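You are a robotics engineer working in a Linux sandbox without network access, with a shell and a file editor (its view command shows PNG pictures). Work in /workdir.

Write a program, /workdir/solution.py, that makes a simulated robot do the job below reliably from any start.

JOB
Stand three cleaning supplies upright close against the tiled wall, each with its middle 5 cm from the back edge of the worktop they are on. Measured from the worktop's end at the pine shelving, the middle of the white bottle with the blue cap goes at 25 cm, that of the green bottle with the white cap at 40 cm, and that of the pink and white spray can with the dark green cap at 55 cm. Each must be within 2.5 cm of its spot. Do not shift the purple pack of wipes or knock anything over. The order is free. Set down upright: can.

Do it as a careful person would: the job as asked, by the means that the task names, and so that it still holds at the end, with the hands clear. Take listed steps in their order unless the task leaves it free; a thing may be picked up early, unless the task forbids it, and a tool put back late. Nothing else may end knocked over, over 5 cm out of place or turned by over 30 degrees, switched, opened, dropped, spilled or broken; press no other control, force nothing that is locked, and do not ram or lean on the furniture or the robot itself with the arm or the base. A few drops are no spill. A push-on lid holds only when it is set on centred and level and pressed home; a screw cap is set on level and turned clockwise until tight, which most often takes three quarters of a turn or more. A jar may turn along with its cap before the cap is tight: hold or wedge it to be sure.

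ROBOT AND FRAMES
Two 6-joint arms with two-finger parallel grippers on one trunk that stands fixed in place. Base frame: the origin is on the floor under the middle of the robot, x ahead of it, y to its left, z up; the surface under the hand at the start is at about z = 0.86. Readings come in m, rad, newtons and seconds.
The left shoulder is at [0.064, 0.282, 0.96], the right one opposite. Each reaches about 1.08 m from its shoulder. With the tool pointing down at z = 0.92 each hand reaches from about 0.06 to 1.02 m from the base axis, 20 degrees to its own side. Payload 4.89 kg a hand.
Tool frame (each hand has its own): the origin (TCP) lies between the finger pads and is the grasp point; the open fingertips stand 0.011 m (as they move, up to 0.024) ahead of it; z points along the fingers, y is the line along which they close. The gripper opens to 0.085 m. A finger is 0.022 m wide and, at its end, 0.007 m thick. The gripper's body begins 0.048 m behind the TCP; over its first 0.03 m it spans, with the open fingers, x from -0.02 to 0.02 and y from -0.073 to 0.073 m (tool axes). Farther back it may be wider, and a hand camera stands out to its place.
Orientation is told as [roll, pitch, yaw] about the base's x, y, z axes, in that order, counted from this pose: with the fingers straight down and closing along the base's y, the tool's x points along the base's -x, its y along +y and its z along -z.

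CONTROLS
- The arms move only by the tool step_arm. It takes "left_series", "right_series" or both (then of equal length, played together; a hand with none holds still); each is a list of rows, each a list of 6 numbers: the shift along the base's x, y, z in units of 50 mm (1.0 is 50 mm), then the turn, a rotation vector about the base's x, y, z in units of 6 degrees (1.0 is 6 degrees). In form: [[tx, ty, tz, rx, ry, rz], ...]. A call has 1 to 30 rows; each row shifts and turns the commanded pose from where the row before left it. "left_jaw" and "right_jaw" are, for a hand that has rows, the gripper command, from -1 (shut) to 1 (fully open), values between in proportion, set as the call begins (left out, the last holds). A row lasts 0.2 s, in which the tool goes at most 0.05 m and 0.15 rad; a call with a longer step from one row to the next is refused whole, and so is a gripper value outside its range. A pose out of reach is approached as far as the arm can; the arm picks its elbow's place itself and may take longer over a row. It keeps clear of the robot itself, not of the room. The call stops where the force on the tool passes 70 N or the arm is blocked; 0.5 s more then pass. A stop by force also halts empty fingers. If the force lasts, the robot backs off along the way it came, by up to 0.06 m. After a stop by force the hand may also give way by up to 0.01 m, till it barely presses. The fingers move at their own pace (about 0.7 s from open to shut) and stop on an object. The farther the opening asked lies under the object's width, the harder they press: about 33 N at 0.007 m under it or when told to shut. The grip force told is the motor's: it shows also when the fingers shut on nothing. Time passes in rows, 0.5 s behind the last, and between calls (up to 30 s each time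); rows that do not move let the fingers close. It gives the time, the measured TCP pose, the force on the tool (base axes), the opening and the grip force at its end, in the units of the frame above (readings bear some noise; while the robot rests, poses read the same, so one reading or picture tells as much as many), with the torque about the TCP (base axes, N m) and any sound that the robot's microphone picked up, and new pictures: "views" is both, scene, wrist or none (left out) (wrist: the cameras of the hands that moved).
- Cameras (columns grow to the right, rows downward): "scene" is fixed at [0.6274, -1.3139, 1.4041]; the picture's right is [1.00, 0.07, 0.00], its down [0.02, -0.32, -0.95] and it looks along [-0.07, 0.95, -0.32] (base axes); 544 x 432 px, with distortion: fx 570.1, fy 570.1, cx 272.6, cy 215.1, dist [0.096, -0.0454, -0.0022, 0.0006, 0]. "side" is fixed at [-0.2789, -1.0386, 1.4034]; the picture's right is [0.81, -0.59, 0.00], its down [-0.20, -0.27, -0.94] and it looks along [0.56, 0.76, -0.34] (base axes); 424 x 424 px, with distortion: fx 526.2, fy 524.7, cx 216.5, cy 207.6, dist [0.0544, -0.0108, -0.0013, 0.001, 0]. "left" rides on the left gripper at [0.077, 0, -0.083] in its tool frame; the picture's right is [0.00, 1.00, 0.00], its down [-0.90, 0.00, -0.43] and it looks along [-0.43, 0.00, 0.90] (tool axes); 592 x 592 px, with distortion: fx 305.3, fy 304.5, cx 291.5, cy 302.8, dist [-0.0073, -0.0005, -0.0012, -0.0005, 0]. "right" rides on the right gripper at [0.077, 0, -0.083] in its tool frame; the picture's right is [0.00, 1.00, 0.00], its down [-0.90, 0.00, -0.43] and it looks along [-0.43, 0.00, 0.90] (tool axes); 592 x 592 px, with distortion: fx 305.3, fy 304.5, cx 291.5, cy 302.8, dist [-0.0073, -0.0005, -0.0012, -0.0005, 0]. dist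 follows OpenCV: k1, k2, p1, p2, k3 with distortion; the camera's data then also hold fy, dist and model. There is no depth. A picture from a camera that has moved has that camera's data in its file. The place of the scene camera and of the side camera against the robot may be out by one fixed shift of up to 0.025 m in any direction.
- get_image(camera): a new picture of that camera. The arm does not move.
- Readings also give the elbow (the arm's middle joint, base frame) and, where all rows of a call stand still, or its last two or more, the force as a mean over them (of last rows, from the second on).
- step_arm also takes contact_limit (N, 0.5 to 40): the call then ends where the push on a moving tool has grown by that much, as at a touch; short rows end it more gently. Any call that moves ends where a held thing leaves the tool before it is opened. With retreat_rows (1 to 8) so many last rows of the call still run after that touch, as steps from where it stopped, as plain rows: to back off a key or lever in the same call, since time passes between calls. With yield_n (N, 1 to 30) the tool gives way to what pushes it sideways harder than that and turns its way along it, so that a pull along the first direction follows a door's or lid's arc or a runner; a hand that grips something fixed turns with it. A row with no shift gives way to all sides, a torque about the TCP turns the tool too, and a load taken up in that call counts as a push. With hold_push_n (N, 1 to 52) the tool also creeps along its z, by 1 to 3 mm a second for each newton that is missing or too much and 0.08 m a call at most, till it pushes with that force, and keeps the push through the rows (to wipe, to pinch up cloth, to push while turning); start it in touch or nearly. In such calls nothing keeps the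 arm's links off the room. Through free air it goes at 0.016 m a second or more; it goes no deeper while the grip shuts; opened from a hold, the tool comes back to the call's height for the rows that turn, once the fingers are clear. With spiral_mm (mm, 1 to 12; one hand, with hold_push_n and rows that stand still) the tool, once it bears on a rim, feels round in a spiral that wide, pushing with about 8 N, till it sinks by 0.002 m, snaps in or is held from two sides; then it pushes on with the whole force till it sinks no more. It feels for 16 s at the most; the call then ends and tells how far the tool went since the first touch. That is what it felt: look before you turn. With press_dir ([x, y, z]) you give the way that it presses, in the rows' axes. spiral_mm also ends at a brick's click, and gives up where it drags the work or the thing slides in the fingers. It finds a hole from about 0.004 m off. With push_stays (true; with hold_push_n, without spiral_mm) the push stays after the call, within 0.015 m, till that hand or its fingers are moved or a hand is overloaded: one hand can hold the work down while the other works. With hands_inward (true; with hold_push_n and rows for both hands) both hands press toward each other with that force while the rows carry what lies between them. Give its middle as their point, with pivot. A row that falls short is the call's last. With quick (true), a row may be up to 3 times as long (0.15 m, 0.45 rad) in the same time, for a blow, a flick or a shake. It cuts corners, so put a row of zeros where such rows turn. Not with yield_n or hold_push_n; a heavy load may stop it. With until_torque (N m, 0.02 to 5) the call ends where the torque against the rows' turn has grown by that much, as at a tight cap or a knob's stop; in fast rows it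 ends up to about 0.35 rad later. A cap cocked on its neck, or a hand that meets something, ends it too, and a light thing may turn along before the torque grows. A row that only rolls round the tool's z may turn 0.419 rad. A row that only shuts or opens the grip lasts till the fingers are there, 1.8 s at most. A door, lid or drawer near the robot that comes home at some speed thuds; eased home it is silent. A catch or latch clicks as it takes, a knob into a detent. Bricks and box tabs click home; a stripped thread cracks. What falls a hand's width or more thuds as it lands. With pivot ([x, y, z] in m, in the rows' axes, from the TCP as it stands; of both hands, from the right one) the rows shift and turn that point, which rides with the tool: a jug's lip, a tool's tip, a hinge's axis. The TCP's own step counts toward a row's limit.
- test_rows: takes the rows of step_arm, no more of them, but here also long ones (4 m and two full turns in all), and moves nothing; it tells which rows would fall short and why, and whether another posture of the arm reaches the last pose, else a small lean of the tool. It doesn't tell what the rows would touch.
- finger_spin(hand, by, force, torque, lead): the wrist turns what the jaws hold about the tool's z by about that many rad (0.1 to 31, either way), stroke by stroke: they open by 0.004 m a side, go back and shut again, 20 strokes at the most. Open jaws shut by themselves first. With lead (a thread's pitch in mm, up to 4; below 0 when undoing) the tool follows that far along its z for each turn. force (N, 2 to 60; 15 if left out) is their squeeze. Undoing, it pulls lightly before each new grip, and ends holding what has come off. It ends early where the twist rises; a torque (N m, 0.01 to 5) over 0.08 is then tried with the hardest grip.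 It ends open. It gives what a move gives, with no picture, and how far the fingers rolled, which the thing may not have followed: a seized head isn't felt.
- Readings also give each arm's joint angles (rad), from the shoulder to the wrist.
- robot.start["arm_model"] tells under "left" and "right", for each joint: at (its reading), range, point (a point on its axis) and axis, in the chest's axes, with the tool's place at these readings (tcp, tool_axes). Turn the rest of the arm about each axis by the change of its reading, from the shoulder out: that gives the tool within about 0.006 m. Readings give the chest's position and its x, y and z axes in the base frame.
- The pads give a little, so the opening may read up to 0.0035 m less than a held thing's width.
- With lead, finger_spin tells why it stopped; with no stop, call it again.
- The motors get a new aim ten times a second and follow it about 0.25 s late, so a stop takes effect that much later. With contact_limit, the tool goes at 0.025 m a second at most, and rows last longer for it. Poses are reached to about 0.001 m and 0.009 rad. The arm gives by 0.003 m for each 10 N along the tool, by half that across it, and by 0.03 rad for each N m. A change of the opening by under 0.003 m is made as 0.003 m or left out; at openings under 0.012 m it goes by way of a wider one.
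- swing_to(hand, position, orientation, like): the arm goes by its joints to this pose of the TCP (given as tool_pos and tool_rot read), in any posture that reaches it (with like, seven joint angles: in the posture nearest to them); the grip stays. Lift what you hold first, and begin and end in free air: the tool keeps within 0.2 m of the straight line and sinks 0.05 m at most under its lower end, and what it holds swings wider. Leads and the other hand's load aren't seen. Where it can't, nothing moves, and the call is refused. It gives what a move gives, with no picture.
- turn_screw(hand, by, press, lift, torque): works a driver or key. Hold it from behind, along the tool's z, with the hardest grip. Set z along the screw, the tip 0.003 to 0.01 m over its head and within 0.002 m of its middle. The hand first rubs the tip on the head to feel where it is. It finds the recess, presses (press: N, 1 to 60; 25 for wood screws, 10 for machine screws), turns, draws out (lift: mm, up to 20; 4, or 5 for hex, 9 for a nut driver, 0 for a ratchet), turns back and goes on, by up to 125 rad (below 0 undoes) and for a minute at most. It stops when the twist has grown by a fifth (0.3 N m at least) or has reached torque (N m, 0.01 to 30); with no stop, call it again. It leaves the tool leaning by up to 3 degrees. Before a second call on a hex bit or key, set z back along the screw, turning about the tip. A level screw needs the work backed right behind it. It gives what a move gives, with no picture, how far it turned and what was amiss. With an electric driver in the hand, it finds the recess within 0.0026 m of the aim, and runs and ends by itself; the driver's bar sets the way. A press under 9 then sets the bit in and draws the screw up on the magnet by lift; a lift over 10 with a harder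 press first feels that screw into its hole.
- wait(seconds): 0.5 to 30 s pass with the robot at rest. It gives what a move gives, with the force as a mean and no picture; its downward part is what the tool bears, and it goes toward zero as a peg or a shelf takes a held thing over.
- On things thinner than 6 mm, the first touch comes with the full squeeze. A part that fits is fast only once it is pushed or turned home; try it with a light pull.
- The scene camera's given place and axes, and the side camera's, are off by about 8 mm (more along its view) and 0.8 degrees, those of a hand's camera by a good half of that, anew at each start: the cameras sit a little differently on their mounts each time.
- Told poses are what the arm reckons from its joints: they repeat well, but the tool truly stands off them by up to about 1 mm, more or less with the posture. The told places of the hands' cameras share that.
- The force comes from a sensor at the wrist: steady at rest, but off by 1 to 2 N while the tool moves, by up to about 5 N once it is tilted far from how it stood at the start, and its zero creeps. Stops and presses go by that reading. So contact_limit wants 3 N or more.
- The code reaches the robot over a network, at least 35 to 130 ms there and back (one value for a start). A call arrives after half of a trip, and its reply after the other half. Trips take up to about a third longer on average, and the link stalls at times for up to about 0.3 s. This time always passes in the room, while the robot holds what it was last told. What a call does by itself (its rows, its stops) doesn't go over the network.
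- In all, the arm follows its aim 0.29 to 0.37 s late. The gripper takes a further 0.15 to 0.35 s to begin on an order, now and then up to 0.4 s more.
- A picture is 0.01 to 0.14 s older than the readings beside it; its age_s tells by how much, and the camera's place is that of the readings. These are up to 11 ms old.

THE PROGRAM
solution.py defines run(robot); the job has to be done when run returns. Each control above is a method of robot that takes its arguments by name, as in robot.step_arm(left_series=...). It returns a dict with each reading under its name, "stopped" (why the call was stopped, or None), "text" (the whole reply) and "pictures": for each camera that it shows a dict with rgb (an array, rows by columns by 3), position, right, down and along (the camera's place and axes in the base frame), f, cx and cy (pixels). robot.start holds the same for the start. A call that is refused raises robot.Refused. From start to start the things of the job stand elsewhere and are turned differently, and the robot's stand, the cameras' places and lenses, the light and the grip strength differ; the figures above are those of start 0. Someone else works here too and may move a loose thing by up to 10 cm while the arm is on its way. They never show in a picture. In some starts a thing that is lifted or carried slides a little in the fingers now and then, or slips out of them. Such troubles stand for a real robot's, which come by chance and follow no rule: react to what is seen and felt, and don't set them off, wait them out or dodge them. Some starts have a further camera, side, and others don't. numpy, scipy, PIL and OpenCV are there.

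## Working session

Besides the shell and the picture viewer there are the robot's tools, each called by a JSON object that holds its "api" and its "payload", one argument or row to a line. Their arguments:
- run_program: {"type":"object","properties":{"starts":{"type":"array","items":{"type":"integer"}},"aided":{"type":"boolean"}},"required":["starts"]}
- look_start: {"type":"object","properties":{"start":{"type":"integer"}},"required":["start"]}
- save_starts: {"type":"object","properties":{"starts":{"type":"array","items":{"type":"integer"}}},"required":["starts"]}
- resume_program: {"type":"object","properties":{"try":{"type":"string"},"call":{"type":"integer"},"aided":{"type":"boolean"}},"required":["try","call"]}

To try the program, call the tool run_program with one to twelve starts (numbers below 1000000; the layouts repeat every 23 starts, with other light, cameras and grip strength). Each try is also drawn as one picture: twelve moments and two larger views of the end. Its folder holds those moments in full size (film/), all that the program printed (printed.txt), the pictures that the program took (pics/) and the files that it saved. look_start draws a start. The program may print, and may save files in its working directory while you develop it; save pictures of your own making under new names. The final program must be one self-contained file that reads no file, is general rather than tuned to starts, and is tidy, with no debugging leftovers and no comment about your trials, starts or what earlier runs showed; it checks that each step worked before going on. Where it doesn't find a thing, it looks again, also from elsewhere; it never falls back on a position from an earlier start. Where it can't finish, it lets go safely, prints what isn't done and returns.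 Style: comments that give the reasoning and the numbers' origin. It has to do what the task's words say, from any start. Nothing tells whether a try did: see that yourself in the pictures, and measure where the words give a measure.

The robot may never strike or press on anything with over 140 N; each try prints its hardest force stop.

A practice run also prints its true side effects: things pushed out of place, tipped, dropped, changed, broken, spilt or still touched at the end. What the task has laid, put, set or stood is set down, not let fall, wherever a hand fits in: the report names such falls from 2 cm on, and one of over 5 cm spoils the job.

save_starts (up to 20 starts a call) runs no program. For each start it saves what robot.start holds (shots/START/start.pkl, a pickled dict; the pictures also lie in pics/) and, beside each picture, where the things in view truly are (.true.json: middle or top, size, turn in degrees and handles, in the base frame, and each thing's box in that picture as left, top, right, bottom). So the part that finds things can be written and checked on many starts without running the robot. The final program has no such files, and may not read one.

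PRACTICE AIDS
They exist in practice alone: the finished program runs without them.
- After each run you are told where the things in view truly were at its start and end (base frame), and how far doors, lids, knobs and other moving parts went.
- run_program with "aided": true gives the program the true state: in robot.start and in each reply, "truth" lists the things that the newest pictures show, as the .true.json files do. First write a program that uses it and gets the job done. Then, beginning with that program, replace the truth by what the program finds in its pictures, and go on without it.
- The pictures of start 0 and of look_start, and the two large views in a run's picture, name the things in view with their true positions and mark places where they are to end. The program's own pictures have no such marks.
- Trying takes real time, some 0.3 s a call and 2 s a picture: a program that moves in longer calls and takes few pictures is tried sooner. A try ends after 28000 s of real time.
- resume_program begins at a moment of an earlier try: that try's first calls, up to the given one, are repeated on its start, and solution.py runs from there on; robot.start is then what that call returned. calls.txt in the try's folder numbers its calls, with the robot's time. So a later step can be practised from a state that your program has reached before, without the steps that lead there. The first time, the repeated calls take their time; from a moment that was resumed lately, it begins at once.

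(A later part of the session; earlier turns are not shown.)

```bash
cd /workdir && wc -l src/*.py && cat src/a_head.py && cat src/e_job.py
```

```text
  232 src/a_head.py
  319 src/b_see.py
  364 src/c_plan.py
  106 src/d_body.py
  254 src/e_job.py
   62 src/x_aided.py
   16 src/x_collect.py
   53 src/x_offsets.py
   48 src/z_dev.py
 1454 total
"""Stand three cleaning supplies in a row against the tiled wall.

The hand cameras find the worktop's back edge and end, and the supplies by fitting their outlines.
Each supply is gripped by its body with the tool tilted forward (pointing straight down, the arms
don't reach the wall), carried along a path that was checked against a model of the room, lowered
until it touches, let go and measured again.

Units are metres and radians. A tool pose is (x, y, z, tilt, yaw): the fingers point `tilt` away
from straight down toward the heading `yaw`, and always close along a level line.
"""
import itertools
from contextlib import suppress
from dataclasses import dataclass, replace
from functools import cache

import cv2
import numpy as np
from scipy.optimize import minimize
from scipy.spatial.distance import cdist
from scipy.spatial.transform import Rotation

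UP = np.array([0.0, 0.0, 1.0])
DEG = np.pi / 180
HANDS = ("left", "right")

# From the job and the robot's description.
WORKTOP_Z = 0.86
SPOT_DEPTH = 0.05
FULL_OPENING = 0.085

# The furniture's sizes, measured in hand-camera pictures. They hang on the worktop's corner at the
# wall and the shelving, which is looked for at every start.
WORKTOP_DEPTH = 0.80
WORKTOP_LENGTH = 1.30
SHELVING_DEPTH = 0.497
PLATE_Z = 0.797  # the plate that the arms stand on, just in front of the worktop


class Trouble(Exception):
    """A step did not work out; the job looks again and goes on from what it then sees."""


def wrap(angle):
    return (angle + np.pi) % (2 * np.pi) - np.pi


def heading(yaw):
    return np.array([np.cos(yaw), np.sin(yaw), 0.0])


def shifted(pose, shift):
    return pose + np.r_[shift, 0, 0]


def tool_axes(pose):
    """The tool's x, y and z as the columns of a matrix, for one pose or an array of them."""
    tilt, yaw = pose[..., 3], pose[..., 4]
    st, ct, sy, cy = np.sin(tilt), np.cos(tilt), np.sin(yaw), np.cos(yaw)
    rows = [[-ct * cy, -sy, st * cy], [-ct * sy, cy, st * sy], [-st, 0 * st, -ct]]
    return np.stack([np.stack(row, -1) for row in rows], -2)


# ---------------------------------------------------------------------------------------------
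# The supplies and the room
# ---------------------------------------------------------------------------------------------

FINE_CIRCLE = np.array([(np.cos(a), np.sin(a), 1) for a in np.arange(0, 360, 5) * DEG])
CIRCLE = FINE_CIRCLE[::3]


@dataclass(frozen=True, eq=False)
class Supply:
    """A supply's spot and shape. A ring is (height, half of the wide side, half of the thin side),
    read off close-up pictures."""
    name: str
    spot: float  # its middle's distance from the worktop's end
    body: tuple  # rings
    cap: tuple  # rings
    colours: tuple  # all but white, which each of them has
    cap_colour: str
    telltale: tuple  # the colour that gives it away, and the height of that colour's middle
    grips: tuple  # (height, tilt in degrees) that keep the gripper's body clear of it, best first

    @property
    def height(self):
        return self.cap[-1][0]

    def half_widths(self, height):
        rings = np.array(self.body + self.cap)
        return tuple(np.interp(height, rings[:, 0], rings[:, k]) for k in (1, 2))

    @property
    def is_round(self):
        return self.body[0][1] == self.body[0][2]


WHITE = Supply(
    "white bottle", 0.25,
    body=((0, .039, .022), (.148, .040, .023), (.172, .029, .020), (.189, .019, .019)),
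    cap=((.189, .019, .019), (.215, .019, .019)),
    colours=("blue",), cap_colour="blue", telltale=("blue", .203),
    grips=((.14, 55), (.145, 47), (.135, 63), (.16, 38), (.172, 27)))
GREEN = Supply(
    "green bottle", 0.40,
    body=((0, .0345, .0215), (.030, .0355, .0225), (.062, .033, .021), (.100, .0365, .023),
          (.125, .0365, .023), (.145, .0315, .021), (.196, .013, .013)),
    cap=((.196, .015, .015), (.212, .015, .015), (.213, .0085, .0085), (.226, .0085, .0085)),
    colours=("green",), cap_colour="white", telltale=("green", .11),
    grips=((.12, 55), (.125, 47), (.12, 63), (.14, 37)))
CAN = Supply(
    "spray can", 0.55,
    body=((0, .028, .028), (.164, .028, .028)),
    cap=((.164, .0275, .0275), (.210, .0265, .0265), (.216, .020, .020)),
    colours=("pink", "teal"), cap_colour="teal", telltale=("teal", .19),
    grips=((.135, 56), (.135, 63), (.138, 49)))
SUPPLIES = (WHITE, GREEN, CAN)


@dataclass(frozen=True, eq=False)
class Placement:
    """Where a supply is: its foot's middle, and its wide side, thin side and axis as columns."""
    supply: Supply
    foot: np.ndarray
    axes: np.ndarray

    @classmethod
    def standing(cls, supply, x, y, yaw, level=WORKTOP_Z):
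        axes = np.column_stack([heading(yaw), heading(yaw + np.pi / 2), UP])
        return cls(supply, np.array([x, y, level]), axes)

    @classmethod
    def lying(cls, supply, x, y, yaw, level=WORKTOP_Z):
        """On its flat side, with its middle over (x, y) and its cap toward `yaw`."""
        middle = np.array([x, y, level + max(ring[2] for ring in supply.body)])
        axes = np.column_stack([heading(yaw + np.pi / 2), UP, heading(yaw)])
        return cls(supply, middle - heading(yaw) * supply.height / 2, axes)

    @property
    def upright(self):
        return self.axes[2, 2] > 0.9

    @property
    def yaw(self):
        way = self.axes[:, 0 if self.upright else 2]
        return np.arctan2(way[1], way[0])

    def at(self, height):
        return self.foot + height * self.axes[:, 2]

    def distance(self, other):
        """How far the foot or the top is from the other placement's, whichever is farther."""
        return max(np.linalg.norm(self.at(h) - other.at(h)) for h in (0, self.supply.height))

    def surface(self, rings, circle=CIRCLE):
        """Points round each of the rings."""
        oval = np.sign(circle) * abs(circle) ** 0.7  # the bottles are boxier than an ellipse
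        local = np.array([(oval if wide > thin else circle) * (wide, thin, height)
                          for height, wide, thin in rings])
        return self.foot + local.reshape(-1, 3) @ self.axes.T

    def spheres(self):
        """Two rows of spheres (x, y, z, radius) that fill the shape, for clearance checks."""
        heights = np.linspace(0.02, self.supply.height - 0.012, 9)
        wide, thin = self.supply.half_widths(heights)
        rows = [np.column_stack([side * (wide - thin), 0 * wide, heights]) for side in (-1, 1)]
        return np.column_stack([self.foot + np.vstack(rows) @ self.axes.T, np.tile(thin, 2)])


@dataclass(frozen=True, eq=False)
class Grasp:
    """How a supply sits in the hand: the TCP is `height` over its foot and `back` short of its
    axis, and the tool is tilted by `tilt` when the supply is upright."""
    supply: Supply
    height: float
    back: float
    tilt: float
    across_wide: bool = False

    @property
    def width(self):
        return 2 * self.supply.half_widths(self.height)[0 if self.across_wide else 1]

    def in_tool(self):
        axis = -np.array([np.sin(self.tilt), 0, np.cos(self.tilt)])
        away = np.array([-np.cos(self.tilt), 0, np.sin(self.tilt)])
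        wide = np.cross(axis, away) if self.across_wide else away
        axes = np.column_stack([wide, np.cross(axis, wide), axis])
        return Placement(self.supply, self.back * away - self.height * axis, axes)

    def held_at(self, pose):
        """Where the supply is when the tool has that pose."""
        inside, axes = self.in_tool(), tool_axes(pose)
        return Placement(self.supply, pose[:3] + axes @ inside.foot, axes @ inside.axes)

    def pose(self, placement, yaw):
        """The tool's pose, with that yaw, that holds the supply at a placement."""
        pose = np.array([0, 0, 0, self.tilt if placement.upright else self.tilt - np.pi / 2, yaw])
        return shifted(pose, placement.foot - tool_axes(pose) @ self.in_tool().foot)


@dataclass(frozen=True)
class Room:
    """The worktop's corner at the wall and the shelving, and the heading that faces the wall."""
    x: float
    y: float
    yaw: float

    def local(self, points):
        """Points as (distance from the back edge, distance from the end, height over the top)."""
        offset = points - np.array([self.x, self.y, WORKTOP_Z])
        return offset @ self._axes()

    def point(self, depth, along, height=0.0):
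        local = np.stack(np.broadcast_arrays(depth, along, height), -1)
        return np.array([self.x, self.y, WORKTOP_Z]) + local @ self._axes().T

    def _axes(self):
        return np.column_stack([-heading(self.yaw), heading(self.yaw - np.pi / 2), UP])

    def bears(self, placement):
        """Whether there is something under a supply's middle at its level."""
        middle = placement.at(placement.supply.height / 2)
        depth, along, height = self.local(middle)
        if height > 0:
            return 0.01 < depth < WORKTOP_DEPTH and 0 < along < WORKTOP_LENGTH
        return depth > WORKTOP_DEPTH and abs(middle[0]) < 0.2 and abs(middle[1]) < 0.45

    def off_spot(self, placement):
        """How far a supply is from standing on its spot."""
        if not placement.upright:
            return np.inf
        return np.linalg.norm(placement.foot - self.point(SPOT_DEPTH, placement.supply.spot))


# ---------------------------------------------------------------------------------------------
# The job
# ---------------------------------------------------------------------------------------------

def stations(left, right):
    """Poses for both hands, each given as (x, y, z, tilt in degrees)."""
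    return {hand: np.array([*pose[:3], pose[3] * DEG, 0]) for hand, pose in zip(HANDS, (left, right))}


# Close to the robot and half a metre over the worktop, so they are free wherever the room stands.
PARKED = stations((0.27, 0.33, 1.42, 0), (0.27, -0.33, 1.42, 0))
IN_FRONT = stations((0.36, 0.20, 1.37, 0), (0.36, -0.25, 1.37, 0))
LOOKING_UP = stations((0.40, 0.15, 1.42, 25), (0.40, -0.25, 1.42, 25))
LOOKING_BACK = stations((0.30, 0.15, 1.35, -30), (0.30, -0.25, 1.35, -35))

SURE = 0.15  # likeness: a supply that is there scores 0.22 and more, a chance match 0.11 at most
ON_SPOT = 0.016  # the 0.025 allowed, less the error of the measuring
AIM_DEPTH = SPOT_DEPTH + 0.004  # leaves a bottle's 0.04 half width some more room to the tiles
NUDGE = 0.012  # a supply that shows farther than this from where it was found has been moved
SLOW, LOADED = 0.12, 0.16  # speeds: of the hand around a supply, and with one in its fingers
MOST_TRIES = 7  # for each supply
MOST_CARRIES = 8


class Job:
    """Looks, moves one supply, and looks again, until all of them stand on their spots."""

    def __init__(self, robot):
        self.body = Body(robot)
        self.arms = {hand: Arm(robot.start, hand) for hand in HANDS}
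        self.mounts, self.room, self.views, self.placements = {}, None, [], {}
        self.tries, self.missed_picks = dict.fromkeys(SUPPLIES, 0), []

    def planner(self):
        return Planner(self.arms, self.room, self.body.poses(), self.placements, self.missed_picks)

    def look(self, hand):
        return self.body.view(hand).remounted(*self.mounts[hand])

    def go(self, hand, pose):
        route = self.planner().route(hand, self.body.pose(hand), pose)
        if route is None:
            raise Trouble(f"the {hand} arm has no clear way")
        self.body.move(hand, route[1:])

    def visit(self, poses):
        """Brings the empty hands to their poses, and returns those that got there."""
        arrived = []
        for hand, pose in poses.items():
            with suppress(Trouble):
                self.go(hand, pose)
                arrived.append(hand)
        return arrived

    def over_worktop(self, left=0.23, right=0.62):
        """Stations that look down on the back of the worktop, that far from its end."""
        return stations(*((*self.room.point(0.42, along, 0.40), 22) for along in (left, right)))

    # -- Looking ------------------------------------------------------------------------------

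    def take_bearings(self):
        """Finds the cameras' mounts and the room: roughly from afar, then from over the worktop."""
        shots = {hand: [] for hand in HANDS}

        def measure(hands):
            for hand in hands:
                tool = self.body.pose(hand)[:3], self.body.axes(hand)
                shots[hand].append((self.body.view(hand), tool))
                self.mounts[hand] = find_mount(*zip(*shots[hand]))
            views = [view.remounted(*self.mounts[hand]) for hand in HANDS for view, _ in shots[hand]]
            self.room = find_room(views) or self.room

        self.body.follow({hand: [shifted(pose, 0.09 * UP)] for hand, pose in self.body.poses().items()})
        for poses in (IN_FRONT, LOOKING_UP, PARKED):
            self.body.follow({hand: [pose] for hand, pose in poses.items()})
            measure(HANDS)
            if self.room:
                return measure(self.visit(self.over_worktop()))
        raise Trouble("the worktop's back edge and end were not found")

    def survey(self):
        """Finds the supplies afresh from two stations a hand, and from more while one is missing."""
        self.views, found = [], {}
        tour = [self.over_worktop(), IN_FRONT, PARKED, LOOKING_BACK, self.over_worktop(0.4, 0.75)]
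        for count, poses in enumerate(tour, 1):
            self.views += [self.look(hand) for hand in self.visit(poses)]
            if count >= 2:
                matches = [find(self.views, supply, self.room) for supply in SUPPLIES]
                found = {placement.supply: placement for placement, score in matches if score > SURE}
                if len(found) == len(SUPPLIES):
                    break
        # One that hasn't moved keeps what a closer look has shown of it.
        unmoved = {supply: placement for supply, placement in self.placements.items()
                   if supply in found and placement.distance(found[supply]) < NUDGE / 2}
        self.placements = found | unmoved
        self.visit(PARKED)

    # -- Deciding -----------------------------------------------------------------------------

    def spot(self, supply):
        return Placement.standing(supply, *self.room.point(AIM_DEPTH, supply.spot)[:2], self.room.yaw)

    def stopovers(self, placement, upright):
        """Placements for a supply on bare bits of the worktop's front, where the arms are freest."""
        kind, turns = (Placement.standing, [0]) if upright else (Placement.lying, [90, -90, 45, -45])
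        alongs = sorted(np.arange(0.2, 0.9, 0.075), key=lambda along: abs(self.room.point(0, along)[1]))
        for turn, along in itertools.product(turns, alongs):
            stopover = kind(placement.supply, *self.room.point(0.64, along)[:2], self.room.yaw + turn * DEG)
            if is_bare(self.views, stopover, placement):
                yield stopover

    def by_stopover(self, placement):
        """A transfer to where the supply can be gripped anew for its spot, or None."""
        planner, supply = self.planner(), placement.supply
        for stopover in self.stopovers(placement, placement.upright):
            transfer = planner.transfer(placement, stopover)
            if transfer:
                later = Planner(self.arms, self.room, PARKED, self.placements | {supply: transfer.goal})
                if later.transfer(transfer.goal, self.spot(supply)):
                    return transfer
        return None

    def next_transfer(self):
        """Lying supplies go first, since the hand needs the most room for them; then the easiest."""
        planner = self.planner()
        for upright in (False, True):
            waiting = [placement for supply, placement in self.placements.items() if self.tries[supply] < MOST_TRIES
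                       and placement.upright == upright and self.room.off_spot(placement) > ON_SPOT]
            direct = (planner.transfer(placement, self.spot(placement.supply)) for placement in waiting)
            transfer = (max(filter(None, direct), key=lambda transfer: transfer.merit, default=None)
                        or next(filter(None, map(self.by_stopover, waiting)), None))
            if transfer:
                return transfer
        return None

    # -- Handling -----------------------------------------------------------------------------

    def reach_for(self, transfer):
        """Puts the open fingers around the supply, aiming anew from a picture before each leg."""
        hand, supply, height = transfer.hand, transfer.grasp.supply, transfer.grasp.height
        found, views = self.placements[supply], list(self.views)
        self.go(hand, transfer.entry[0])
        if transfer.opening < FULL_OPENING:
            self.body.set_jaws(hand, transfer.opening)
        for waypoint in transfer.entry[1:]:
            views.append(self.look(hand))
            now = refit(views[-1:], found, turn=False)
            if found.distance(now) > NUDGE or likeness(views[-1:], now) < SURE / 2:
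                raise Trouble("it is not where it was")
            seen = self.placements[supply] = refit(views, self.placements[supply], reaches=(0.005, 0.002))
            if abs(wrap(seen.yaw - found.yaw)) > 8 * DEG:
                raise Trouble("it is turned otherwise than it seemed from afar")
            aim = shifted(waypoint, seen.at(height) - found.at(height))
            self.body.move(hand, [aim], SLOW, contact_limit=6)

    def grip(self, hand, grasp):
        """Shuts the fingers. They turn a bottle square, so their opening tells which side they hold."""
        self.body.set_jaws(hand, 0)
        misfit = lambda grasp: abs(self.body.opening(hand) - grasp.width)
        grasp = min(grasp, replace(grasp, across_wide=not grasp.across_wide), key=misfit)
        if misfit(grasp) > 0.01:
            raise Trouble(f"the fingers shut to {self.body.opening(hand) * 1000:.0f} mm")
        return GripWatch(self.look(hand), self.body.pose(hand), grasp)

    def holds(self, hand):
        return self.body.opening(hand) > 0.012  # the green cap's tip, less what the pads give

    def has_slid(self, hand, watch):
        if not self.holds(hand):
            raise Trouble("it slipped out of the fingers")
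        return watch.has_slid(self.look(hand), self.body.pose(hand))

    def carry(self, hand, watch, path):
        """Follows a path, with a look at the load after each leg and at least every 0.25 m. Returns
        True once the load rests at the path's end, False as soon as the path needs planning anew."""
        *flight, hover, place = path
        goal = watch.grasp.held_at(place)
        legs = [(pose, {}) for pose in sample_path(flight, step=0.25)] + [(hover, {"contact_limit": 5})]
        for pose, options in legs:
            if path_length([self.body.pose(hand), pose]) < 0.005:
                continue
            stopped = self.body.follow({hand: [pose]}, LOADED, **options)
            if stopped:
                self.body.set_jaws(hand, 0)  # empty fingers need a moment to show it
            if self.has_slid(hand, watch) or stopped:
                return False
        touched = self.body.lower(hand, HOVER + 0.015)
        self.has_slid(hand, watch)
        # A touch at another height than the worktop's is on something else, or with the load askew.
        return touched and watch.grasp.held_at(self.body.pose(hand)).distance(goal) < 0.015

    def set_down(self, hand, watch, goals):
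        """Brings the load to the first of the goals that it can reach as it now sits in the hand,
        or else straight down."""
        for _ in range(MOST_CARRIES):
            planner = self.planner()
            ways = (planner.carry(hand, watch.grasp, self.body.pose(hand), goal) for goal in goals)
            way = next(filter(None, ways), None)
            if way is None or self.carry(hand, watch, way[1]):
                break
        else:
            way = None
        if way is None:
            self.body.lower(hand, self.body.pose(hand)[2] - WORKTOP_Z)

    def perform(self, transfer):
        """Moves one supply. However that goes, the hand ends empty and parked."""
        hand, supply, opening = transfer.hand, transfer.grasp.supply, transfer.opening
        self.tries[supply] += 1
        watch = None
        try:
            self.reach_for(transfer)
            origin = self.placements.pop(supply)  # from here on, only a new survey tells where it is
            watch = self.grip(hand, transfer.grasp)
            self.set_down(hand, watch, [transfer.goal, *self.stopovers(origin, True), origin])
            opening = FULL_OPENING
        except Trouble as trouble:
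            print(f"The {supply.name} needs another try: {trouble}.")
            if watch is None:
                self.missed_picks.append(transfer.entry[-1])
        if self.holds(hand):
            self.body.set_jaws(hand, opening)
        _, path = self.planner().way_out(hand, self.body.pose(hand), supply, self.body.opening(hand))
        self.body.follow({hand: path[1:]}, SLOW)
        self.visit({hand: PARKED[hand]})
        if self.body.opening(hand) < FULL_OPENING - 0.002:
            self.body.set_jaws(hand, FULL_OPENING)

    def report(self):
        for supply in SUPPLIES:
            placement = self.placements.get(supply)
            if placement is None:
                print(f"Not done: the {supply.name} was not found.")
            elif not placement.upright:
                print(f"Not done: the {supply.name} lies on its side.")
            else:
                off = self.room.off_spot(placement)
                print(f"{'Done' if off <= ON_SPOT else 'Not done'}: the {supply.name} stands "
                      f"{off * 1000:.0f} mm from its spot.")


def run(robot):
    job = Job(robot)
    try:
        job.take_bearings()
        job.survey()
        while transfer := job.next_transfer():
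            job.perform(transfer)
            job.survey()
    except Trouble as trouble:
        print(f"Stopped: {trouble}.")
    job.report()
```

```bash
cd /workdir && cat src/b_see.py
```

```text
# ---------------------------------------------------------------------------------------------
# Seeing
# ---------------------------------------------------------------------------------------------

# The worktop's colour under neutral light. It fills much of every picture, so scaling a picture
# to it takes out the camera's brightness and colour cast.
WOOD_RGB = np.array([0.53, 0.455, 0.353], np.float32)
# (hue, its half range in degrees, least saturation), from the histograms of such pictures
HUES = {"green": (117, 20, 0.22), "teal": (183, 14, 0.25), "blue": (223, 10, 0.30),
        "pink": (346, 22, 0.16), "wood": (35, 14, 0.17)}
WHITE_WEIGHT = 0.65  # less than a colour's, so that a coloured part stands out against the tiles
TCP_IN_CAMERA = np.array([0, 0.034, 0.108])  # from the camera's told place on the gripper
FINGERS_ROW, PALM_ROW = 0.56, 0.86  # they show only below these shares of a picture's height
# The corners of an open finger's black pad in the tool's frame: 22 mm wide, with a rounded end.
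PAD = np.array([(side * x, FULL_OPENING / 2 + y, z) for side in (-1, 1) for y in (0, 0.0017)
                for x, z in ((0.011, -0.026), (0.011, 0.006), (0.0095, 0.0095), (0.006, 0.011))])


def ramp(value, zero, one):
    return np.clip((value - zero) / (one - zero), 0, 1)


def colour_maps(picture, opening):
    """How much each pixel is of each colour and of each supply's colours; NaN where the black
    gripper hides the room. "dark" alone covers the gripper too."""
    rgb = cv2.GaussianBlur(np.asarray(picture["rgb"], np.float32), (0, 0), 0.7) + 1
    red, green, blue = np.moveaxis(rgb, -1, 0)
    wooden = (red > 50) & (abs(green / red - 0.87) < 0.11) & (abs(blue / red - 0.63) < 0.18)
    rgb *= WOOD_RGB / np.median(rgb[wooden], axis=0) if wooden.mean() > 0.01 else 1 / 255
    hue, saturation, value = np.moveaxis(cv2.cvtColor(rgb, cv2.COLOR_RGB2HSV), -1, 0)
    maps = {"white": ramp(saturation, 0.24, 0.12) * ramp(value, 0.22, 0.32), "light": np.log(value)}
    for name, (middle, half, least) in HUES.items():
        maps[name] = (ramp(abs((hue - middle + 180) % 360 - 180), half + 10, half)
                      * ramp(saturation, least - 0.06, least + 0.06) * ramp(value, 0.08, 0.13))
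    for supply in SUPPLIES:
        maps[supply] = np.minimum(sum(map(maps.get, supply.colours)) + WHITE_WEIGHT * maps["white"], 1)
    black = ((value < 0.25) & (saturation < np.maximum(0.3, 0.04 / value))).astype(np.uint8)
    black[:int(FINGERS_ROW * len(black))] = 0
    # What is black between the fingers, which are up to 0.13 m away, belongs to the room.
    between = abs(np.arange(black.shape[1]) - picture["cx"]) < (opening / 2 - 0.005) / 0.13 * picture["f"]
    black[:int(PALM_ROW * len(black)), between] = 0
    hidden = cv2.dilate(cv2.morphologyEx(black, cv2.MORPH_OPEN, np.ones((9, 9))), np.ones((15, 15)))
    for image in maps.values():
        image[hidden > 0] = np.nan
    return maps | {"dark": ramp(value, 0.45, 0.15)}


@dataclass(frozen=True, eq=False)
class View:
    """A hand camera's picture, with the camera's place, its axes as columns, and its lens."""
    maps: dict
    position: np.ndarray
    axes: np.ndarray
    focal: np.ndarray
    centre: np.ndarray
    distortion: np.ndarray

    @classmethod
    def of(cls, picture, opening):
        return cls(colour_maps(picture, opening), np.array(picture["position"]),
                   np.column_stack([picture[key] for key in ("right", "down", "along")]),
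                   np.array([picture["f"], picture.get("fy", picture["f"])]),
                   np.array([picture["cx"], picture["cy"]]), np.array(picture.get("dist", np.zeros(5))))

    def remounted(self, shift, turn):
        """The same picture from a camera that sits off its told place, in its own axes. The turn is
        about the TCP, so that it hardly moves the fingers in the picture."""
        axes = self.axes @ Rotation.from_rotvec(turn).as_matrix()
        position = self.position + self.axes @ shift + (self.axes - axes) @ TCP_IN_CAMERA
        return replace(self, position=position, axes=axes)

    def project(self, points):
        local = (points - self.position) @ self.axes
        flat = np.clip(local[..., :2] / np.maximum(local[..., 2:], 1e-3), -3, 3)
        k1, k2, p1, p2, _ = self.distortion
        square = np.minimum((flat ** 2).sum(-1, keepdims=True), 2.5)  # the lens model ends with the picture
        bent = flat * (1 + k1 * square + k2 * square ** 2 + 2 * flat @ [[p2], [p1]]) + square * [p2, p1]
        return (bent * self.focal + self.centre).astype(np.float32)

    def cast(self, pixel, z):
        """Where a pixel's ray meets the level z, but for the slight distortion."""
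        ray = self.axes @ np.r_[(pixel - self.centre) / self.focal, 1]
        return self.position + ray * (z - self.position[2]) / min(ray[2], -1e-3)

    def sample(self, name, pixels):
        """A map's values at a grid of pixels, NaN outside the picture."""
        return cv2.remap(self.maps[name], pixels.astype(np.float32), None, cv2.INTER_LINEAR,
                         borderValue=np.nan)

    def outline(self, corners, count=48):
        """Pixels evenly round the picture of a convex solid, and the outward normals there."""
        hull = cv2.convexHull(self.project(corners))[:, 0]
        edges = np.roll(hull, -1, axis=0) - hull
        lengths = np.hypot(*edges.T) + 1e-6
        ends = np.cumsum(lengths)
        stations = (np.arange(count) + 0.5) / count * ends[-1]
        edge = np.searchsorted(ends, stations)
        ways = edges[edge] / lengths[edge, None]
        return hull[edge] + ways * (stations - ends[edge] + lengths[edge])[:, None], ways[:, ::-1] * [1, -1]

    def contrast(self, name, corners, reach):
        """By how much a map is higher inside a solid's outline than outside, looking `reach` to
        both sides. Hidden parts count as no contrast."""
        points, normals = self.outline(corners)
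        width = max(reach * self.focal[0] / np.linalg.norm(corners.mean(axis=0) - self.position), 2)
        offsets = np.array([-1, -0.6, -0.25, 0.25, 0.6, 1]) * width
        values = self.sample(name, points[:, None] + offsets[:, None] * normals[:, None])
        return np.nansum(values @ np.repeat([1 / 3, -1 / 3], 3)) / len(points)

    def filling(self, name, corners):
        """The shares of a solid's picture that are of a map's colour and that are in sight."""
        points, _ = self.outline(corners)
        middle = points.mean(axis=0)
        values = self.sample(name, middle + np.array([[0.3], [0.6], [0.8]]) * (points - middle)[:, None])
        return np.mean(values > WHITE_WEIGHT / 2), np.isfinite(values).mean()


def fit(score, start, units, reaches):
    """The numbers near `start` that make score(numbers, reach) greatest, from coarse to fine.
    `units` are steps in the numbers that each move an outline by about 0.01 m."""
    numbers, units = np.array(start, float), np.array(units)
    for reach in reaches:
        simplex = numbers / units + np.vstack([0 * units, np.eye(len(units))]) * reach / 0.01
        options = {"initial_simplex": simplex, "xatol": 10 * reach, "fatol": 1, "maxfev": 60 * len(units)}
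        numbers = units * minimize(lambda x: -score(x * units, reach), simplex[0],
                                   method="Nelder-Mead", options=options).x
    return numbers


def grain(view, reach):
    """The wood's pattern, at the scale `reach`, on a 3 mm grid of the worktop within the arms' reach."""
    grid = np.stack(np.meshgrid(np.arange(0.25, 1, 0.003), np.arange(-0.6, 0.5, 0.003), [WORKTOP_Z]), -1)
    pixels = view.project(grid[:, :, 0])
    wood = cv2.erode((view.sample("wood", pixels) > 0.5).astype(np.float32), np.ones((3, 3)))
    light = np.nan_to_num(view.sample("light", pixels)) * wood
    fine, coarse = (cv2.GaussianBlur(light, (0, 0), cells) / (cv2.GaussianBlur(wood, (0, 0), cells) + 1e-6)
                    for cells in np.array([0.5, 2]) * reach / 0.003)
    return np.clip((fine - coarse) * wood, -0.05, 0.05)  # the edges of shadows count no more than grain


def find_mount(views, tools):
    """How a camera sits off its told place, as (shift, turn). The shift puts the open fingers' pads
    where the pictures show them; the turn makes the worktop's grain agree between the pictures.
    `tools` are the TCP and the tool's axes at each picture."""
    def pads(shift, reach):
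        return sum(view.remounted(shift, turn).contrast("dark", tcp + PAD * (1, side, 1) @ axes.T, reach)
                   for view, (tcp, axes) in zip(views, tools) for side in (-1, 1))

    def grains(turn, reach):
        pairs = itertools.combinations([grain(view.remounted(shift, turn), reach) for view in views], 2)
        matches = [(a * b).sum() / np.sqrt((a * a)[b != 0].sum() * (b * b)[a != 0].sum() + 1) for a, b in pairs]
        return np.mean(matches) - 0.01 * np.square(turn / DEG).sum()  # in doubt, it sits as told

    turn = np.zeros(3)
    play = np.linspace(-0.007, 0.007, 5)  # the mounts are told to be off by 5 mm, more along the view
    shift = max(itertools.product(play, play, 2 * play), key=lambda shift: pads(shift, 0.004))
    shift = fit(pads, shift, [0.01, 0.01, 0.025], (0.003, 0.0015, 0.0008))
    if len(views) > 1:
        turn = fit(grains, turn, [DEG, DEG, 2 * DEG], (0.005, 0.003))
        shift = fit(pads, shift, [0.01, 0.01, 0.025], (0.0008,))
    return shift, turn


def parts(placement):
    """For the body and the cap: the name of its map, its corners, and its share of the outline."""
    supply = placement.supply
    return [(supply, placement.surface(supply.body), 0.65),
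            (supply.cap_colour, placement.surface(supply.cap), 0.35)]


def agreement(views, placement, reach):
    return sum(share * view.contrast(name, corners, reach)
               for name, corners, share in parts(placement) for view in views)


def likeness(views, placement):
    """From 0 to 1: how well the pictures bear out that the supply is there, where it is in sight."""
    coloured, in_sight, shares = np.transpose([
        (*np.sum([view.filling(name, corners) for view in views], axis=0), share)
        for name, corners, share in parts(placement)])
    if in_sight[0] < 0.2:
        return 0.0
    fillings = (coloured + 0.1) / (in_sight + 0.1)  # a cap that is out of sight doesn't count
    return agreement(views, placement, 0.007) / (in_sight @ shares) * np.sqrt(fillings.prod())


def refit(views, placement, turn=True, reaches=(0.012, 0.005, 0.002)):
    """The placement, moved on its surface to where the pictures show it."""
    supply = placement.supply
    kind = Placement.standing if placement.upright else Placement.lying
    middle = placement.at(supply.height / 2)
    level = WORKTOP_Z if middle[2] > WORKTOP_Z else PLATE_Z
    build = lambda x, y, yaw=placement.yaw: kind(supply, x, y, yaw, level)
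    count = 3 if turn and not (placement.upright and supply.is_round) else 2
    units = [0.01, 0.01, (30 if placement.upright else 8) * DEG]
    return build(*fit(lambda numbers, reach: agreement(views, build(*numbers), reach),
                      [*middle[:2], placement.yaw][:count], units[:count], reaches))


class GripWatch:
    """Follows a supply between the pads, where it can slide and swing. Its foot is mostly out of
    the holding hand's picture, so its labels are matched to how they looked when it was gripped."""

    UNITS = np.array([0.02, 0.015, 8 * DEG])

    def __init__(self, view, pose, grasp):
        supply = grasp.supply
        heights = np.arange(0.004, supply.height, 0.003)
        rings = np.column_stack([heights, *supply.half_widths(heights)])
        held = grasp.held_at(pose)
        points = held.surface(rings, FINE_CIRCLE).reshape(len(rings), -1, 3)
        outward, to_camera = points - held.at(heights[:, None])[:, None], view.position - points
        facing = (outward * to_camera).sum(axis=-1) > 0
        self.marks = ((points[facing] - held.foot) @ held.axes)[None]
        self.grasp, self.colours = grasp, ("white", *supply.colours)
        self.looks = self.read(view, held)

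    def read(self, view, held):
        pixels = view.project(held.foot + self.marks @ held.axes.T)
        return np.array([view.sample(name, pixels) for name in self.colours])

    def has_slid(self, view, pose):
        """Whether the supply sits differently than at the last look; `grasp` is brought up to date."""
        build = lambda height, back, tilt: replace(self.grasp, height=height, back=back, tilt=tilt)
        before = np.array([self.grasp.height, self.grasp.back, self.grasp.tilt])

        def score(numbers, reach):
            held = build(*numbers).held_at(pose)
            misses = np.square(self.read(view, held) - self.looks).ravel()
            mismatch = np.nanmean(np.r_[misses, [0.7] * (len(misses) // 20)])  # few marks in sight prove nothing
            change = np.linalg.norm((numbers - before) / self.UNITS)  # in doubt, it hasn't moved
            return 0.3 * agreement([view], held, reach) - mismatch - 0.009 * change

        starts = [before + (slide, 0, swing * DEG) for slide in np.arange(0, 0.07, 0.008)
                  for swing in range(-30, 31, 6)]
        starts = [before] + sorted(starts, key=lambda numbers: -score(numbers, 0.006))[:2]
        fitted = [fit(score, start, self.UNITS, (0.005, 0.002)) for start in starts]
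        after = max(fitted, key=lambda numbers: score(numbers, 0.003))
        slid = (abs(after - before) > (0.007, 0.007, 4 * DEG)).any()  # more than the fit's scatter
        if slid:
            self.grasp = build(*after)
        return slid


def guesses(view, supply, room):
    """For each patch of the supply's telltale colour, the standing and the lying placement that
    explain it best. From one place the two can look alike."""
    colour, height = supply.telltale
    _, _, stats, centres = cv2.connectedComponentsWithStats((view.maps[colour] > 0.5).astype(np.uint8))
    for patch in np.argsort(-stats[1:, cv2.CC_STAT_AREA])[:8] + 1:
        if stats[patch, cv2.CC_STAT_AREA] < 40:
            break
        standing, lying = [], []
        for rise, turn in itertools.product((-0.03, 0, 0.03), np.arange(0, 180, 45) * DEG):
            x, y, _ = view.cast(centres[patch], WORKTOP_Z + height + rise)
            standing.append(Placement.standing(supply, x, y, room.yaw + turn))
        for level, yaw in itertools.product((WORKTOP_Z, PLATE_Z), np.arange(0, 360, 15) * DEG):
            x, y, _ = view.cast(centres[patch], level + 0.025) + (supply.height / 2 - height) * heading(yaw)
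            lying.append(Placement.lying(supply, x, y, yaw, level))
        for kind in (standing, lying):
            yield from sorted(filter(room.bears, kind), key=lambda p: -agreement([view], p, 0.015))[:1]


def find(views, supply, room):
    """The supply's most likely placement and its likeness."""
    rough = [refit([view], guess, reaches=[0.012]) for view in views for guess in guesses(view, supply, room)]
    rough.sort(key=lambda placement: -likeness(views, placement))
    fitted = filter(room.bears, (refit(views, placement) for placement in rough[:5]))
    merit = lambda placement: max(agreement(views, placement, 0.004), 0) * likeness(views, placement)
    best = max(fitted, key=merit, default=None)
    return best, likeness(views, best) if best else 0.0


def beside(views, name, line, way, reach):
    """For each view and each point of a line, a map's mean toward `way` and its mean away from it."""
    points = line[:, None] + np.array([[1], [0.6], [0.25], [-0.25], [-0.6], [-1]]) * reach * way
    values = np.array([view.sample(name, view.project(points)) for view in views])
    return values[..., :3].mean(axis=-1), values[..., 3:].mean(axis=-1)


def back_edge(views, room, reach):
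    """The length of the room's back edge that shows wood in front of white tiles, over all views."""
    line, way = room.point(0, np.arange(0, 1, 0.02)), -heading(room.yaw)
    wood, white = (np.subtract(*beside(views, name, line, way, reach)) for name in ("wood", "white"))
    return 0.02 * np.nansum(np.minimum(wood, -white))


def end_edge(views, room, reach):
    """The length of the room's end that shows wood beside something darker: a gap, a lower shelf
    or the floor. The step is capped, so that what counts is its length."""
    line, way = room.point(np.arange(0.25, WORKTOP_DEPTH, 0.01), 0), heading(room.yaw - np.pi / 2)
    step = np.clip(np.subtract(*beside(views, "light", line, way, reach)) / 0.2, -1, 1)
    return 0.01 * np.nansum(step * beside(views, "wood", line, way, 0.03)[0])


def find_room(views):
    """The room whose edges the pictures show, or None. It is sought all over the arms' reach."""
    rooms = [Room(x, 0.5, yaw) for x in np.arange(0.6, 1.3, 0.01) for yaw in np.arange(-15, 16, 2.5) * DEG]
    rough = max(rooms, key=lambda room: back_edge(views, room, 0.02))
    x, yaw = fit(lambda n, reach: back_edge(views, Room(n[0], rough.y, n[1]), reach),
                 [rough.x, rough.yaw], [0.01, DEG], (0.012, 0.006))
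    rooms = [Room(*Room(x, rough.y, yaw).point(0, along)[:2], yaw) for along in np.arange(-0.5, 0.5, 0.003)]
    rough = max(rooms, key=lambda room: end_edge(views, room, 0.008))
    both = lambda n, reach: back_edge(views, Room(*n), reach) + end_edge(views, Room(*n), reach)
    room = Room(*fit(both, [rough.x, rough.y, rough.yaw], [0.01, 0.01, DEG], (0.006, 0.004)))
    return room if min(back_edge(views, room, 0.008), end_edge(views, room, 0.008)) > 0.2 else None


def is_bare(views, placement, leaving):
    """Whether the worktop under a placement, and 0.04 m around it, shows as wood from somewhere.
    What the supply itself covers where it is `leaving` from is free as well."""
    spheres = placement.spheres()
    rings = (spheres[:, None, :3] + (spheres[:, None, 3:] + margin) * CIRCLE for margin in (-0.01, 0.015, 0.04))
    points = np.vstack(list(rings)) * (1, 1, 0) + WORKTOP_Z * UP
    wood = np.nan_to_num([view.sample("wood", view.project(points)) for view in views]).max(axis=0) > 0.5
    covered = cdist(points[..., :2].reshape(-1, 2), leaving.spheres()[:, :2]).min(axis=1) < 0.045
    return (wood.ravel() | covered).all()
```

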